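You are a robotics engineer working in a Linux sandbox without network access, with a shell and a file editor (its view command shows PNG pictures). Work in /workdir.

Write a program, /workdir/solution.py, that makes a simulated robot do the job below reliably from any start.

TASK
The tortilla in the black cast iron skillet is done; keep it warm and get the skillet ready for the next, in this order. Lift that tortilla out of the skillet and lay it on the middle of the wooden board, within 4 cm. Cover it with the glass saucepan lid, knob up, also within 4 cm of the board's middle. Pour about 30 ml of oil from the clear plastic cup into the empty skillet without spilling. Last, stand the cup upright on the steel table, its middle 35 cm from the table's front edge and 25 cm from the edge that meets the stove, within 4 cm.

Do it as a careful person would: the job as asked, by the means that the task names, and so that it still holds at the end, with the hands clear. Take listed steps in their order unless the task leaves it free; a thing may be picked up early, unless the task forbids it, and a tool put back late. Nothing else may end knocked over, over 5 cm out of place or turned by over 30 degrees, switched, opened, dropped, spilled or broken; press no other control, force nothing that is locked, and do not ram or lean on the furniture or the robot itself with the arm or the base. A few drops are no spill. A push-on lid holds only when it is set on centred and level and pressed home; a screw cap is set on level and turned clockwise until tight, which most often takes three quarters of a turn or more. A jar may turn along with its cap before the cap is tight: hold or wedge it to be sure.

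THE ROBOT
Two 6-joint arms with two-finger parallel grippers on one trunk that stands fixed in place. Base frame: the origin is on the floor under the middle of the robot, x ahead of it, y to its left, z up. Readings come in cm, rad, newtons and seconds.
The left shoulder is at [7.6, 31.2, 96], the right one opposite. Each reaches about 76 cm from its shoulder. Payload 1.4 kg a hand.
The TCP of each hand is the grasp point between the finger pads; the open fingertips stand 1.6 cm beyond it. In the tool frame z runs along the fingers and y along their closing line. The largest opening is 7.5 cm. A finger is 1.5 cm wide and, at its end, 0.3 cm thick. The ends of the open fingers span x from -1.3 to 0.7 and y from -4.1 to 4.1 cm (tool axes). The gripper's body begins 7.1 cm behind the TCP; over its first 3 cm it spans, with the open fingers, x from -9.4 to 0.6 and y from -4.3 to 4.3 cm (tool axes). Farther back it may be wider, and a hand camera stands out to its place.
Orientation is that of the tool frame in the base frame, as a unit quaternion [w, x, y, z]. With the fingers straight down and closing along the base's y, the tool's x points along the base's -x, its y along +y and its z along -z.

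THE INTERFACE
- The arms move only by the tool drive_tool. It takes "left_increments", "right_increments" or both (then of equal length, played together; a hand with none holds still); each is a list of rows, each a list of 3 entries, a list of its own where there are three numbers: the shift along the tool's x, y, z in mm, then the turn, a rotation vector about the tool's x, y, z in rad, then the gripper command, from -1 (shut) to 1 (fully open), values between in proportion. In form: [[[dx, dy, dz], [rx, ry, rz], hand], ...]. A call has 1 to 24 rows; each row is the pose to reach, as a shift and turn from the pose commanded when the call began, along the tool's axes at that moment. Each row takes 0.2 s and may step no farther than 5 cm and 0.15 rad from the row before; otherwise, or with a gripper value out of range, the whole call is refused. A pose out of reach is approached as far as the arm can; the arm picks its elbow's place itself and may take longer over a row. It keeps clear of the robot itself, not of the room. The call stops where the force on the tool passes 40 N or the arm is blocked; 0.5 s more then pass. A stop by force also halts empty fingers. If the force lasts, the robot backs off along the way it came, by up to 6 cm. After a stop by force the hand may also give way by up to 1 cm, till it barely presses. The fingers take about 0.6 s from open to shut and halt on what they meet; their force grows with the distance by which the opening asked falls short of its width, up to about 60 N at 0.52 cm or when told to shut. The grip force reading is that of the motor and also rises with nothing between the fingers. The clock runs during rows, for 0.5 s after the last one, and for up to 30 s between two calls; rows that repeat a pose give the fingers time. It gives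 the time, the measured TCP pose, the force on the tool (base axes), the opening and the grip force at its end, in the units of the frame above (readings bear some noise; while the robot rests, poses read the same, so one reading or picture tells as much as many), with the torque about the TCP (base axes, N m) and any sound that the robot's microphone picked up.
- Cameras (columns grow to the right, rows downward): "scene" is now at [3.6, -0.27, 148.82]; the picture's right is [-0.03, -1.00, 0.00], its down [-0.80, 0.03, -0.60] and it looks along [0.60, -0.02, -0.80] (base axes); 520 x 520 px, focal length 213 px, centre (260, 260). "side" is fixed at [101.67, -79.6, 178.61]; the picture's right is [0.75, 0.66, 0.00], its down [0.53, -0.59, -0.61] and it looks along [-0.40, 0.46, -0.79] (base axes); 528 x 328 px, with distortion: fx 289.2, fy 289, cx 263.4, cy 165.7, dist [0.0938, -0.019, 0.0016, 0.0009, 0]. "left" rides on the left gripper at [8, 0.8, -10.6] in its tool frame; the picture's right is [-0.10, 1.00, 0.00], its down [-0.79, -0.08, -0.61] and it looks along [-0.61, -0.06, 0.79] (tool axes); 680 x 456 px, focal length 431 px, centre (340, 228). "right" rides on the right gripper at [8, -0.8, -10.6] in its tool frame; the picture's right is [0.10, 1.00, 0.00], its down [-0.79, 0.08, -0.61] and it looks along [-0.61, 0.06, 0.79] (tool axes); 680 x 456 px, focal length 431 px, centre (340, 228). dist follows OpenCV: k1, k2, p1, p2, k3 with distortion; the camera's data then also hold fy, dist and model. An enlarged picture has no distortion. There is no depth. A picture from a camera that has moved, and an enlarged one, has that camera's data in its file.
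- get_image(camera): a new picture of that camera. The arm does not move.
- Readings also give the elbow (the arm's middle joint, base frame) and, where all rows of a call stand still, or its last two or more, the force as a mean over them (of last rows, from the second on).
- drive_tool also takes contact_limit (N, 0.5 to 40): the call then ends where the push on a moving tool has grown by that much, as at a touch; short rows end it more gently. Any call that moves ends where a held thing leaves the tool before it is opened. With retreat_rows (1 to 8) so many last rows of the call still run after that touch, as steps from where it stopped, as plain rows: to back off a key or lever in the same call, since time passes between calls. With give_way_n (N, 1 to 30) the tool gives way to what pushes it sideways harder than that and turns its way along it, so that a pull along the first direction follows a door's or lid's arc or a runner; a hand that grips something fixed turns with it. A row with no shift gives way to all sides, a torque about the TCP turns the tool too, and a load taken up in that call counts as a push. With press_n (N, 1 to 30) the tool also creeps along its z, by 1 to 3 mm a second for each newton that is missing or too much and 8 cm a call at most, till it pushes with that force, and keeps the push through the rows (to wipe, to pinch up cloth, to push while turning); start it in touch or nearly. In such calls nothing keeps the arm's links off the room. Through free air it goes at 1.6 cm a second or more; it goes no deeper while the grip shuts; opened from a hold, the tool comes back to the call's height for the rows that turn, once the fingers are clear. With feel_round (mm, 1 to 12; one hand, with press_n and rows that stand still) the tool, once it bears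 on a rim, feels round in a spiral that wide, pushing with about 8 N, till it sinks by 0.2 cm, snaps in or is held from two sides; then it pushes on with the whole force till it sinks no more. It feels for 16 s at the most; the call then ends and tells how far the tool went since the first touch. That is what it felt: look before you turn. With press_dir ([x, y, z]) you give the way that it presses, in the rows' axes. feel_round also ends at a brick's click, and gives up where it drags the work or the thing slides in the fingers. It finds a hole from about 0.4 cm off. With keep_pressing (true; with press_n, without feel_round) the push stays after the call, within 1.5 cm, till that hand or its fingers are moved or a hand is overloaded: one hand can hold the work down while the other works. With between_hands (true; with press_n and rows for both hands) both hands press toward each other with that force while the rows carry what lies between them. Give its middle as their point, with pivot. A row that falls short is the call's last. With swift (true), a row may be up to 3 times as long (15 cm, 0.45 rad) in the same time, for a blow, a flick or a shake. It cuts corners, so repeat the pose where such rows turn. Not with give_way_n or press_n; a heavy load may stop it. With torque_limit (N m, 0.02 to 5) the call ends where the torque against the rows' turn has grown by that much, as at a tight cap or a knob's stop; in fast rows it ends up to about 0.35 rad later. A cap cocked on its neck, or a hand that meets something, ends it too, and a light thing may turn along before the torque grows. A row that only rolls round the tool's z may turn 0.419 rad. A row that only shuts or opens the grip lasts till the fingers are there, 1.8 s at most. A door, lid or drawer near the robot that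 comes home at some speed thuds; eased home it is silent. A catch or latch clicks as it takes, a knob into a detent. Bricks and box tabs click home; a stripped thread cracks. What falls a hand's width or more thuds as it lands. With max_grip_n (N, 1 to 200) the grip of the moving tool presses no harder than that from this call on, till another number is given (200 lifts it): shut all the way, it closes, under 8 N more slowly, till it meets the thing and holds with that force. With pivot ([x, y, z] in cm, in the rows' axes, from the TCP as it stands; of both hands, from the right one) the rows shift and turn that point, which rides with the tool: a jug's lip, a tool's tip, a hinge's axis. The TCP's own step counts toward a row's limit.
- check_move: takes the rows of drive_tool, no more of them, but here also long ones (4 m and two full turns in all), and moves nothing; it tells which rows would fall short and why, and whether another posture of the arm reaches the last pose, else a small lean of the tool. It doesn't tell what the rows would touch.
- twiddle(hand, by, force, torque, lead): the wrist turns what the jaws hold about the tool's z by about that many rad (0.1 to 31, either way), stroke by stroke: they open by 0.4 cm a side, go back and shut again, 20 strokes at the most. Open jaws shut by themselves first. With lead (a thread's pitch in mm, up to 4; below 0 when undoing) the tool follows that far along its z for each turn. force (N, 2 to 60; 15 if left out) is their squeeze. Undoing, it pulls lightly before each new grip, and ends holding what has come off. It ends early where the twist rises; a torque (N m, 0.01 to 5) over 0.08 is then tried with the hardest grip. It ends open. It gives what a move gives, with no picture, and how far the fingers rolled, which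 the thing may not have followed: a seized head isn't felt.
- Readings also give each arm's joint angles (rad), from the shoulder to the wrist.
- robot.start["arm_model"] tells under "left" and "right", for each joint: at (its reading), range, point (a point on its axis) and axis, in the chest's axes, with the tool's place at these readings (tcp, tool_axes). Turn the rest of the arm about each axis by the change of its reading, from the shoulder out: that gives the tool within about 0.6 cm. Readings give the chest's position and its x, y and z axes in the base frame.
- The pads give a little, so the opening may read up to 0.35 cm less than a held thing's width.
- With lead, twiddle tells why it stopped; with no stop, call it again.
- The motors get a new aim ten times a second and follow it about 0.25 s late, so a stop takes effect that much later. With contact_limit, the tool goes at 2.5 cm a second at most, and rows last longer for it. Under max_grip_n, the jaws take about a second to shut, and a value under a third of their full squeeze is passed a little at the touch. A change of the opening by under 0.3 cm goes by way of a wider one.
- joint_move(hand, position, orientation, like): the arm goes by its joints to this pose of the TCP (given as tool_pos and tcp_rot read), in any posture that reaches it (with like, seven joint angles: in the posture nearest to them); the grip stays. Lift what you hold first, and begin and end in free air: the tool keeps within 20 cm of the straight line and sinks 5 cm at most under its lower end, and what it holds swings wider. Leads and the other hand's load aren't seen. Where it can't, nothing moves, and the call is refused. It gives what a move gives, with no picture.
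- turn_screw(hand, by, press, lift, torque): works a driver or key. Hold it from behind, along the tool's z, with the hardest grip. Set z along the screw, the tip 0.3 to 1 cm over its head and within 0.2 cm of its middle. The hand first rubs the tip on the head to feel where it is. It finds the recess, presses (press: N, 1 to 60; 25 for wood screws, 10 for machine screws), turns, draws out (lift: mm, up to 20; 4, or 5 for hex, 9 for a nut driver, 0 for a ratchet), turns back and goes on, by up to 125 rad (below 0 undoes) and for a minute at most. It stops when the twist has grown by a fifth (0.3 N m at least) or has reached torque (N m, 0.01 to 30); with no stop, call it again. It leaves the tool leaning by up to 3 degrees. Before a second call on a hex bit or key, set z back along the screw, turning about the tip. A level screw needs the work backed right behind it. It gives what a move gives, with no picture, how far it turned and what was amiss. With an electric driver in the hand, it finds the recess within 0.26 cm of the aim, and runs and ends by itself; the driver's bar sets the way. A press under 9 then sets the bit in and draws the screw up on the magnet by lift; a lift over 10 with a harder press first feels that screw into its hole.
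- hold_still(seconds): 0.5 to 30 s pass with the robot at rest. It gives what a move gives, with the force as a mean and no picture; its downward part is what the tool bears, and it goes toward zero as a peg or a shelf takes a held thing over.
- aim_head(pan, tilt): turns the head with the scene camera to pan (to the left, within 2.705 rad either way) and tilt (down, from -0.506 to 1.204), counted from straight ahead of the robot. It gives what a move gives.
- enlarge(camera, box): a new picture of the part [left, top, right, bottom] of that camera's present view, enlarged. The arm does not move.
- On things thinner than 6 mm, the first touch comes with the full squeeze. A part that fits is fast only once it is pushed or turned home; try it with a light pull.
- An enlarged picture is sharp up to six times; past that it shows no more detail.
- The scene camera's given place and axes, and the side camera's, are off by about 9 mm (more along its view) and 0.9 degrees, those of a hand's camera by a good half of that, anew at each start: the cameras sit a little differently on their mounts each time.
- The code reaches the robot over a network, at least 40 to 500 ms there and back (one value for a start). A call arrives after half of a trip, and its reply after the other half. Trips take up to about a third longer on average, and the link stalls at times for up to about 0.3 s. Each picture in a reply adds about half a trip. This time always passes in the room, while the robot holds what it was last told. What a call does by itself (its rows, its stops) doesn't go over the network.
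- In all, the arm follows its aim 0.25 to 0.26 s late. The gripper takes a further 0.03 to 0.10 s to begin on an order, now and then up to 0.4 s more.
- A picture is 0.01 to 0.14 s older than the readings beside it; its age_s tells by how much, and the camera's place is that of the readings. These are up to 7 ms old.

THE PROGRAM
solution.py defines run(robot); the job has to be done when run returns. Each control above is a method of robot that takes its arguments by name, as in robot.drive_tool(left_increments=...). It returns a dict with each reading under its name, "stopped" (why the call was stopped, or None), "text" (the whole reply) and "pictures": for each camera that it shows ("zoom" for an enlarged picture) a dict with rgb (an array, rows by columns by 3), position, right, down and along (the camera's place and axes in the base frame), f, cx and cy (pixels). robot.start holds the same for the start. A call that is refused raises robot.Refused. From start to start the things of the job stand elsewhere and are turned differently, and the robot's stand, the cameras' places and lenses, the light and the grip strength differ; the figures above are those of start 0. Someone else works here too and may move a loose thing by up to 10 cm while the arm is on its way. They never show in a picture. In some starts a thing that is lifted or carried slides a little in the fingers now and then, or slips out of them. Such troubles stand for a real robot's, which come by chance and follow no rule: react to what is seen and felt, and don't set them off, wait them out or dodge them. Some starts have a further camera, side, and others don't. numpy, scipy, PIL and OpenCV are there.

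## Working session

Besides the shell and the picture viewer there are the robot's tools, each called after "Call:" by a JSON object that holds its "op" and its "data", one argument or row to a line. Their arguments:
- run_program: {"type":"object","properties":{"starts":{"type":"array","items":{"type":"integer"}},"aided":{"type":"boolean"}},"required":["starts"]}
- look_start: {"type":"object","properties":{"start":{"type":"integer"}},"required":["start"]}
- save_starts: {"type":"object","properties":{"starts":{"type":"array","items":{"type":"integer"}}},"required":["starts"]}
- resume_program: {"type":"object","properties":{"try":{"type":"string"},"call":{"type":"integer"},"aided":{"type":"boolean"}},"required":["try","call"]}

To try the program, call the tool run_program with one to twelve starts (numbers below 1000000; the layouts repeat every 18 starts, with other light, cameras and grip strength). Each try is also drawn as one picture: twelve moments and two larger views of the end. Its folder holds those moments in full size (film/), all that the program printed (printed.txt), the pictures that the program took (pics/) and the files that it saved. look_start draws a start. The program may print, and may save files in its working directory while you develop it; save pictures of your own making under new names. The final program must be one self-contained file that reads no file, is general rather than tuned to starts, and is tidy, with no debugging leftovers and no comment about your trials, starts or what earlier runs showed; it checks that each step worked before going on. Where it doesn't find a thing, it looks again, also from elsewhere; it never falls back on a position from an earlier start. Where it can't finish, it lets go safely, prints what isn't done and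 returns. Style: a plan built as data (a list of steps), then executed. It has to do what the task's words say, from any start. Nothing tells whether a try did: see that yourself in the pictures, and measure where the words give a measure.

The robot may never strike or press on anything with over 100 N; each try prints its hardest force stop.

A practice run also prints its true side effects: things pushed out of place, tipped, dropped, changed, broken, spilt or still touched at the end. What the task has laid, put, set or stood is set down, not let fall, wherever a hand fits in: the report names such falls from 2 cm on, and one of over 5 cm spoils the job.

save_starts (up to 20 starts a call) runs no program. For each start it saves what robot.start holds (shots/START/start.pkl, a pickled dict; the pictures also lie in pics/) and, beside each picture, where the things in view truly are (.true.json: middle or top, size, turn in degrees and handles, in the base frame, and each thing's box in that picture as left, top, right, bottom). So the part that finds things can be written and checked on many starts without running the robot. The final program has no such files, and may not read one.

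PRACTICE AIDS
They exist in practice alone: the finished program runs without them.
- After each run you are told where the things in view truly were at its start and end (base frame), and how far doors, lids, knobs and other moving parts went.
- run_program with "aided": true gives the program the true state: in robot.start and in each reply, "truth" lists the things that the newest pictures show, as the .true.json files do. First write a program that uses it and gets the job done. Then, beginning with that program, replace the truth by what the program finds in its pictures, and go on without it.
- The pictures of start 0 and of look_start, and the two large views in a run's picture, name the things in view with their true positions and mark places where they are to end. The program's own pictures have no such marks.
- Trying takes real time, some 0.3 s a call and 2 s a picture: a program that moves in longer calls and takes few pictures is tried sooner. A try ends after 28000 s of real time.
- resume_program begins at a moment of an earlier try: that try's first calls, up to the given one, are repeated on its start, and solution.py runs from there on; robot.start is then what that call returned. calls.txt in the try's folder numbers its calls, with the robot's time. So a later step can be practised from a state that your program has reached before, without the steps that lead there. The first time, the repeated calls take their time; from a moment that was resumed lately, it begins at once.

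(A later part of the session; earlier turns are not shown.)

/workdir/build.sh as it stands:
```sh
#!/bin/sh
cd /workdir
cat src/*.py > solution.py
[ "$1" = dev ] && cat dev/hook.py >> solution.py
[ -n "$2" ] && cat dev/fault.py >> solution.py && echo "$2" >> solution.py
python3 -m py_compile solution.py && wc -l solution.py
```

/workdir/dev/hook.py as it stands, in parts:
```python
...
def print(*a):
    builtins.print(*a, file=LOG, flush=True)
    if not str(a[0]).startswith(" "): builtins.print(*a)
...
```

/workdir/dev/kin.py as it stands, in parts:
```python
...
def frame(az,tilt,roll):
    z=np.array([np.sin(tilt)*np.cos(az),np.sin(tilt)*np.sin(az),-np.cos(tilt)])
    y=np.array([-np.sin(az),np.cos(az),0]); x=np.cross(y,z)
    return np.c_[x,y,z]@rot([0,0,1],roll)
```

```bash
cd /workdir; sed -n 830,1230p solution.py
```

```text
def held_cup(p, R, lean):
    """Points on the rim, and points on the foot, of a cup that the tool holds at (p, R)."""
    grip, axes = wall_pose(np.zeros(3), 0.0, lean)
    points = np.stack([circle(CUP_RADIUS, CUP_HEIGHT)[:, 0], circle(CUP_FOOT_RADIUS, 0.0)[:, 0]])
    return p + (points - grip) @ axes @ R.T


def camera_room(obstacles, p, R):
    """How far the hand's camera, its lowest part, stays from the table and the things on it."""
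    camera = p + R @ HAND_CAMERA
    gaps = camera - obstacles
    gaps[:, 2] = np.maximum(gaps[:, 2], 0)
    return min(camera[2] - TABLE_TOP, np.linalg.norm(gaps, axis=1).min())


def pouring_place(arm, skillet, lean):
    """The spot to pour on, as near the skillet's middle as the reach allows, and the hand's azimuth for it."""
    outward = arm.chain.azimuth(skillet)
    poses = (0.0, LIP_UPRIGHT), (DRY_TILT, LIP_HIGH), (DRY_TILT, LIP_LOW), (LAST_TILT, LIP_LOW)
    for nearer in (0.0, 1.0, 2.0, 3.0, 4.0, 5.0):
        for offset in (0, 10, -10, 20):
            spot, azimuth = skillet - nearer * heading(outward), outward + rad(offset)
            if all(arm.chain.slack(*pour_pose(spot, azimuth, lean, *pose)) > 0.3 for pose in poses):
                return spot, azimuth
    raise Trouble("the hand does not reach over the skillet")


def best_heading(arm, pose_at, place, lean, obstacles, turns, headroom=3.0):
    """Cost and azimuth of the least awkward way to take `pose_at(place, azimuth, lean)` within reach."""
    options = []
    for offset in turns:
        azimuth = arm.chain.azimuth(place) + rad(offset)
        p, R = pose_at(place, azimuth, lean)
        options.append((abs(offset) / 60 + max(0.0, 4.5 - camera_room(obstacles, p, R)) ** 2, azimuth, p, R))
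    best = np.inf, None
    for cost, azimuth, p, R in sorted(options, key=lambda option: option[0]):
        if cost < best[0] and (slack := arm.chain.slack(p + headroom * UP, R)) > 0:
            best = min(best, (cost + 3 * max(0.0, 0.55 - slack), azimuth), key=lambda option: option[0])
    return best


def best_grip(arm, pose_at, places, leans, obstacles, turns, headroom=3.0):
    """One lean that serves at all the places, and the azimuth for each of them."""
    best = np.inf, None, None
    for lean in leans:
        cost, azimuths = (lean - leans[0]) / 15, []
        for place in places:
            if cost < best[0]:
                more, azimuth = best_heading(arm, pose_at, place, rad(lean), obstacles, turns, headroom)
                cost, azimuths = cost + more, azimuths + [azimuth]
        if cost < best[0]:
            best = cost, rad(lean), azimuths
    if best[1] is None:
        raise Trouble(f"the {arm.hand} hand does not reach there")
    return best[1:]


# ---------------------------------------------------------------- the job

Grasp = namedtuple("Grasp", "pose leans turns headroom opening gaps")

GRASPS = {
    "tortilla": Grasp(pinch_pose, range(20, 53, 3), range(-30, 31, 10), 3.0, 7.5, (0.1, 2.5)),
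    "lid": Grasp(knob_pose, range(25, 66, 4), range(-20, 21, 10), 6.0, 7.5, (3.0, 4.8)),
    "cup": Grasp(wall_pose, range(48, 71, 2), range(-20, 61, 10), 3.0, 4.1, (0.26, 1.4)),
}
PINCH_FORCE = 8
OIL_RUNNING, OIL_PER_DEGREE = 9.0, 5.8
LID_CARRY_HEIGHT = BOARD_TOP + KNOB_HEIGHT + 4.2
CUP_CARRY_HEIGHT = TABLE_TOP + HANDLE_HEIGHT + CUP_GRIP_HEIGHT + 2.5


class Cook:
    """The steps of the job and their checks."""

    def __init__(self, robot):
        self.link = Link(robot)
        self.head = Head(self.link)
        self.left, self.right = Arm(self.link, "left"), Arm(self.link, "right")
        self.kitchen = Kitchen(self.head, self.clear_view)
        self.held = {}
        self.cup_spot = self.lid_spot = self.dry_floor = None
        self.poured = 0.0

    # ------------------------------------------------------------ common moves

    def clear_view(self, swing=1.25):
        for arm in (self.right, self.left):
            if arm not in self.held:
                arm.park(swing)

    def clear_hands(self):
        self.clear_view(swing=0.9)

    def choose_grip(self, arm, name, places, leans=None):
        """A grip on the thing at the first of the places, with which the arm reaches the others too."""
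        grasp = GRASPS[name]
        lean, azimuths = best_grip(arm, grasp.pose, places, leans or grasp.leans, self.kitchen.obstacles(name),
                                   grasp.turns, grasp.headroom)
        p, R = grasp.pose(places[0], azimuths[0], lean)
        return Grip(name, places[0], azimuths[0], lean, p + arm.reads_high * UP, R)

    def held_at(self, arm, place):
        """The grip that the hand has, with its thing standing at `place`."""
        grip = self.held[arm]
        return grip.moved(place, self.choose_grip(arm, grip.name, [place], [np.degrees(grip.lean)]).azimuth)

    def reach_for(self, arm, name, bound_for, hover, heights):
        """Brings the open hand down to a thing, anew if that has been moved meanwhile, and returns the grip."""
        kitchen, hidden = self.kitchen, False
        place = kitchen.find(name)
        arm.open_on_the_way(GRASPS[name].opening)
        for _ in range(4):
            grip = self.choose_grip(arm, name, [place, *bound_for])
            arm.move(*arm.raised(grip.p, grip.R, grip.p[2] + hover))
            if hidden or kitchen.still_there(name):
                if arm.descend(grip.p, grip.R, heights) and (hidden or kitchen.still_there(name)):
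                    return grip
            arm.park()
            if name == "tortilla":
                kitchen.find_skillet()
            hidden = apart(kitchen.find(name), place) < 1.0
            place = kitchen.places[name]
        raise Trouble(f"the hand does not get to the {name}")

    def close_on(self, arm, grip, **options):
        """Shuts the fingers, and returns the grip as it has come out."""
        arm.fingers(0, **options)
        p, R = arm.pose()
        self.held[arm] = grip._replace(p=p, R=R)
        self.check_hold(arm)
        return self.held[arm]

    def check_hold(self, arm):
        name = self.held[arm].name
        least, most = GRASPS[name].gaps
        if not least < arm.gap() < most:
            raise Trouble(f"the {name} is not in the fingers as it should be")

    def carry_to_board(self, arm, grip_at, height):
        """Carries the load over the board, anew if that has been moved meanwhile, and returns the grip there."""
        kitchen, lifted, hidden = self.kitchen, arm.aim, False
        for _ in range(4):
            board = kitchen.places["board"]
            grip = grip_at(board)
            self.check_hold(arm)
            arm.lead_to(*arm.raised(grip.p, grip.R, height), pace=0.35)
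            self.check_hold(arm)
            if hidden or kitchen.still_there("board"):
                return grip
            arm.move(*lifted, pace=0.35)
            hidden = apart(kitchen.find("board"), board) < 1.0
        raise Trouble("the board does not stay where it is seen")

    def carry(self, arm, grip):
        """Carries the load over the place where `grip` has it."""
        height = CUP_CARRY_HEIGHT if grip.name == "cup" else arm.TRAVEL_HEIGHT
        arm.rise(height, pace=0.3)
        arm.move(*arm.raised(grip.p, grip.R, height), pace=0.3)

    def set_down(self, arm, grip):
        """Lowers the load to where `grip` has it, lets go and leaves."""
        if grip.name == "tortilla":
            arm.descend(grip.p, grip.R, (5.0, 3.0, 1.8, 0.8), pace=0.25)
        else:
            arm.descend(grip.p, grip.R, (3.5, 2.6, 1.8), pace=0.2)
            arm.feel_down(grip.p, grip.R)
        arm.fingers(GRASPS[grip.name].opening)
        del self.held[arm]
        self.kitchen.places[grip.name] = grip.place
        arm.rise(arm.TRAVEL_HEIGHT)
        arm.park()

    def let_go(self):
        """Sets what a hand still holds down where it was taken, and takes both hands away."""
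        for arm in (self.right, self.left):
            if arm in self.held and arm.gap() > 0.1:
                grip, here = self.held[arm], arm.pose()[0]
                if apart(here, grip.p) < 4:
                    grip = grip.moved(grip.place + at(here - grip.p, 0), grip.azimuth)
                else:
                    self.carry(arm, grip)
                self.set_down(arm, grip)
            self.held.pop(arm, None)
            arm.park()

    # ------------------------------------------------------------ getting ready

    def line_up_head(self):
        """Shows the head a fingertip before the board, which ties what it sees to where the hands go."""
        arm, board = self.right, self.kitchen.find("board")
        arm.fingers(0)
        for shift in ((-4, -4), (0, 0), (2, -6)):
            p = at(board[:2] + shift, BOARD_TOP + 5)
            lean, (azimuth,) = best_grip(arm, lambda p, azimuth, lean: (p, leaning(azimuth, lean)), [p],
                                         range(6, 40, 3), self.kitchen.obstacles(), [0], headroom=6)
            arm.move(p + 6 * UP, leaning(azimuth, lean))
            arm.move(p)
            p, R = arm.pose()
            view = self.head.look(p, 8)
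            pixel = spot_fingertip(view, p, R)
            arm.move(p + 6 * UP)
            if pixel is not None:
                self.head.line_up(view, pixel, p + R @ FINGER_TIP)
                arm.park()
                return
        raise Trouble("the fingertip is not to be seen")

    def survey(self):
        kitchen = self.kitchen
        kitchen.find("board")
        kitchen.find("tortilla", expected=kitchen.find_skillet())
        kitchen.find("cup")
        self.lid_spot = kitchen.find("lid")
        self.cup_spot = kitchen.find_cup_spot()

    # ------------------------------------------------------------ the tortilla

    def lay_tortilla(self):
        arm, kitchen = self.right, self.kitchen
        if apart(kitchen.places["lid"], kitchen.places["tortilla"]) < LID_RADIUS + TORTILLA_RADIUS + 4:
            self.put_lid_aside()
        grip = self.reach_for(arm, "tortilla", [], hover=12, heights=(3.5, 2.2, 1.0))
        arm.press_level(grip.p, grip.R, PINCH_FORCE)
        p, R = arm.pose()
        arm.reads_high = float(np.clip((p + R @ FINGER_TIP - grip.place)[2], -1.2, 1.2))
        self.close_on(arm, grip, **arm.pressing(PINCH_FORCE))
        arm.rise(arm.TRAVEL_HEIGHT)
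        grip = self.carry_to_board(arm, lambda board: self.choose_grip(arm, "tortilla", [board]), arm.TRAVEL_HEIGHT)
        self.set_down(arm, grip)

    def tortilla_is_laid(self):
        board, tortilla = self.kitchen.find("board"), self.kitchen.find("tortilla")
        return apart(tortilla, board) < 2.9 and self.kitchen.tortilla_spread > 0.75

    # ------------------------------------------------------------ the lid

    def take_lid(self, bound_for):
        arm = self.left
        grip = self.reach_for(arm, "lid", [bound_for], hover=7, heights=(4.0, 3.0, 2.0))
        arm.move(*arm.feel_down(grip.p - 0.5 * UP, grip.R), pace=0.15)
        arm.settle_at(at(grip.p, arm.pose()[0][2] + 0.25), grip.R, pace=0.15, within=0.2)
        grip = self.close_on(arm, grip)
        arm.settle_at(at(grip.p, LID_CARRY_HEIGHT), grip.R, pace=0.25, within=1.0)

    def put_lid_aside(self):
        self.take_lid(self.lid_spot)
        grip = self.held_at(self.left, self.lid_spot)
        self.carry(self.left, grip)
        self.set_down(self.left, grip)

    def cover_tortilla(self):
        arm, places = self.left, self.kitchen.places
        if not self.tortilla_is_laid():
            self.lay_tortilla()
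            if not self.tortilla_is_laid():
                raise Trouble("the tortilla has left the board's middle")
        offset = 0.8 * (places["tortilla"] - places["board"])
        self.take_lid(places["board"] + offset)
        grip = self.carry_to_board(arm, lambda board: self.held_at(arm, board + offset), LID_CARRY_HEIGHT)
        self.set_down(arm, grip)

    def tortilla_is_covered(self):
        board, lid, tortilla = (self.kitchen.find(name) for name in ("board", "lid", "tortilla"))
        return (max(apart(lid, board), apart(tortilla, board)) < 3.4 and apart(lid, tortilla) < 2.6
                and self.kitchen.tortilla_spread > 0.75)

    def keep_covered(self):
        if not self.tortilla_is_covered():
            self.cover_tortilla()

    # ------------------------------------------------------------ the oil

    def take_cup(self):
        arm = self.right
        if arm not in self.held:
            grip = self.reach_for(arm, "cup", [self.cup_spot], hover=9, heights=(4.0, 3.0, 2.0, 1.0, 0.0))
            self.close_on(arm, grip)
            arm.lift(3.0, pace=0.15)
            self.check_hold(arm)
            arm.move(*arm.raised(grip.p, grip.R, CUP_CARRY_HEIGHT), pace=0.3)
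        self.check_hold(arm)

    def measure_oil(self):
        """The ml in the skillet, going by the size of the puddle."""
        skillet = self.kitchen.places["skillet"]
        rim, foot = held_cup(*self.right.pose(), self.held[self.right].lean)
        glint = glints(self.head.look(skillet, 14), self.dry_floor, skillet, (rim, foot))
        lip = rim[rim[:, 2].argmin()]
        return np.pi * puddle_radius(glint, (lip - skillet)[:2]) ** 2 * PUDDLE_DEPTH

    def pour_oil(self):
        arm, kitchen = self.right, self.kitchen
        skillet = kitchen.find_skillet()
        if not self.poured:
            self.dry_floor = floor_map(self.head.look(skillet, 14), skillet)
        self.take_cup()
        lean = self.held[arm].lean
        pose_at = partial(pour_pose, *pouring_place(arm, skillet + arm.reads_high * UP, lean), lean)
        tipping = [pose_at(DRY_TILT * s, LIP_UPRIGHT + s * (LIP_HIGH - LIP_UPRIGHT)) for s in np.linspace(0, 1, 17)]
        arm.move(*tipping[0], pace=0.35)
        self.check_hold(arm)
        try:
            arm.run_through(tipping[1:])
            if not kitchen.still_there("skillet"):
                raise Trouble("the skillet is not under the cup")
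            arm.move(*pose_at(DRY_TILT, LIP_LOW), pace=0.25)
            self.trickle(arm, pose_at)
        finally:
            arm.move(*tipping[-1], pace=0.4)
            arm.run_through(tipping[-2::-1])

    def trickle(self, arm, pose_at):
        """Tilts the cup little by little, so that the puddle grows ever more slowly, until it is large enough.

        Once the oil runs, the further tilt gives the least that has left the cup, should smoke hide the puddle.
        """
        tilt, history = DRY_TILT, []
        running, running_at, least = self.poured + OIL_RUNNING, None, 0.0
        while tilt < LAST_TILT and len(history) < 90:
            self.check_hold(arm)
            self.poured = max(self.poured, self.measure_oil())
            if running_at is not None:
                least = running + OIL_PER_DEGREE * np.degrees(np.linalg.norm(rotvec(arm.pose()[1] @ running_at.T)))
            elif self.poured > running:
                running_at = arm.pose()[1]
            history.append((self.link.state["time"], self.poured))
            then, before = history[-3:][0]
            flow = (self.poured - before) / max(history[-1][0] - then, 1.0)
            missing = OIL_WANTED - max(self.poured, least)
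            if missing < 1.0 + 1.7 * max(flow, 0.5):
                break
            tilt += rad(np.clip(0.55 * (np.clip(missing / 7, 0.8, 2.5) - flow), 0.0, 1.3))
            arm.run_through([pose_at(tilt, LIP_LOW)] * 3)
        arm.move(*pose_at(DRY_TILT, LIP_LOW), pace=0.5)
        self.poured = max(least, np.median([self.measure_oil() for _ in range(3)]) or self.poured)

    def oil_is_poured(self):
        if self.poured > 1.3 * OIL_WANTED:
            print(f"More oil than asked has gone into the skillet: about {self.poured:.0f} ml.")
        return self.poured > 0.8 * OIL_WANTED

    def stand_cup(self):
        arm = self.right
        self.take_cup()
        grip = self.held_at(arm, self.cup_spot)
        arm.move(*arm.raised(grip.p, grip.R, CUP_CARRY_HEIGHT), pace=0.3)
        self.check_hold(arm)
        self.set_down(arm, grip)

    def cup_is_in_place(self):
        return apart(self.kitchen.find("cup"), self.cup_spot) < 2.5


# ---------------------------------------------------------------- the plan

Step = namedtuple("Step", "title do check tries", defaults=(None, 3))

PLAN = [
    Step("take the hands out of the view", Cook.clear_hands),
    Step("line the head camera up with the hands", Cook.line_up_head),
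    Step("find the things and the table's edges", Cook.survey),
    Step("lay the tortilla on the middle of the board", Cook.lay_tortilla, Cook.tortilla_is_laid, 6),
    Step("cover the tortilla with the lid", Cook.cover_tortilla, Cook.tortilla_is_covered, 4),
    Step("pour the oil into the skillet", Cook.pour_oil, Cook.oil_is_poured, 4),
    Step("stand the cup on its spot", Cook.stand_cup, Cook.cup_is_in_place, 4),
    Step("see that the lid still covers the tortilla", Cook.keep_covered, Cook.tortilla_is_covered),
]


def attempt(cook, action):
    """Whether the action ran without trouble and did not answer False."""
    try:
        return action(cook) is not False
    except (Trouble, cook.link.robot.Refused) as trouble:
        print(f"Trouble: {trouble}.")
        if action is not Cook.let_go:
            free_hands(cook)
        return False


def free_hands(cook):
    for _ in range(3):
        if attempt(cook, Cook.let_go):
            return


def run(robot):
    cook = Cook(robot)
    for number, step in enumerate(PLAN):
        for _ in range(step.tries):
            if attempt(cook, step.do) and (step.check is None or attempt(cook, step.check)):
                break
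        else:
            free_hands(cook)
            print("Not done: " + "; ".join(rest.title for rest in PLAN[number:]) + ".")
            return
    print(f"Done, with about {cook.poured:.0f} ml of oil in the skillet.")
```

```bash
cd /workdir; head -3 src/10_geometry.py; python3 - <<'E'
p='src/10_geometry.py'
s=open(p).read()
if not s.startswith('"""'):
    s='''"""Keeps a tortilla warm under a lid on the board, oils the skillet and stands the oil cup on its spot.

All things are found with the head camera. Lengths are in cm, in the base frame.
"""

'''+s
open(p,'w').write(s)
E
./build.sh; awk 'length>120{print FILENAME": "FNR": "length}' solution.py
python3 - <<'E'
import ast,re
src=open('/workdir/solution.py').read()
t=ast.parse(src)
names=set()
for n in ast.walk(t):
    if isinstance(n,(ast.FunctionDef,ast.ClassDef)): names.add(n.name)
    if isinstance(n,ast.Name) and isinstance(n.ctx,ast.Store): names.add(n.id)
    if isinstance(n,ast.Attribute) and isinstance(n.ctx,ast.Store): names.add(n.attr)
    if isinstance(n,ast.alias): names.add(n.asname or n.name)
    if isinstance(n,ast.arg): names.add(n.arg)
for n in sorted(names):
    c=len(re.findall(r'\b'+re.escape(n)+r'\b',src))
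    if c<2: print('unused',n)
E
grep -n "truth\|open(\|pickle\|imwrite" solution.py; cp solution.py solution_clean_v1.py
```

```text
from collections import namedtuple
from copy import copy
from functools import partial
1232 solution.py
unused run
```

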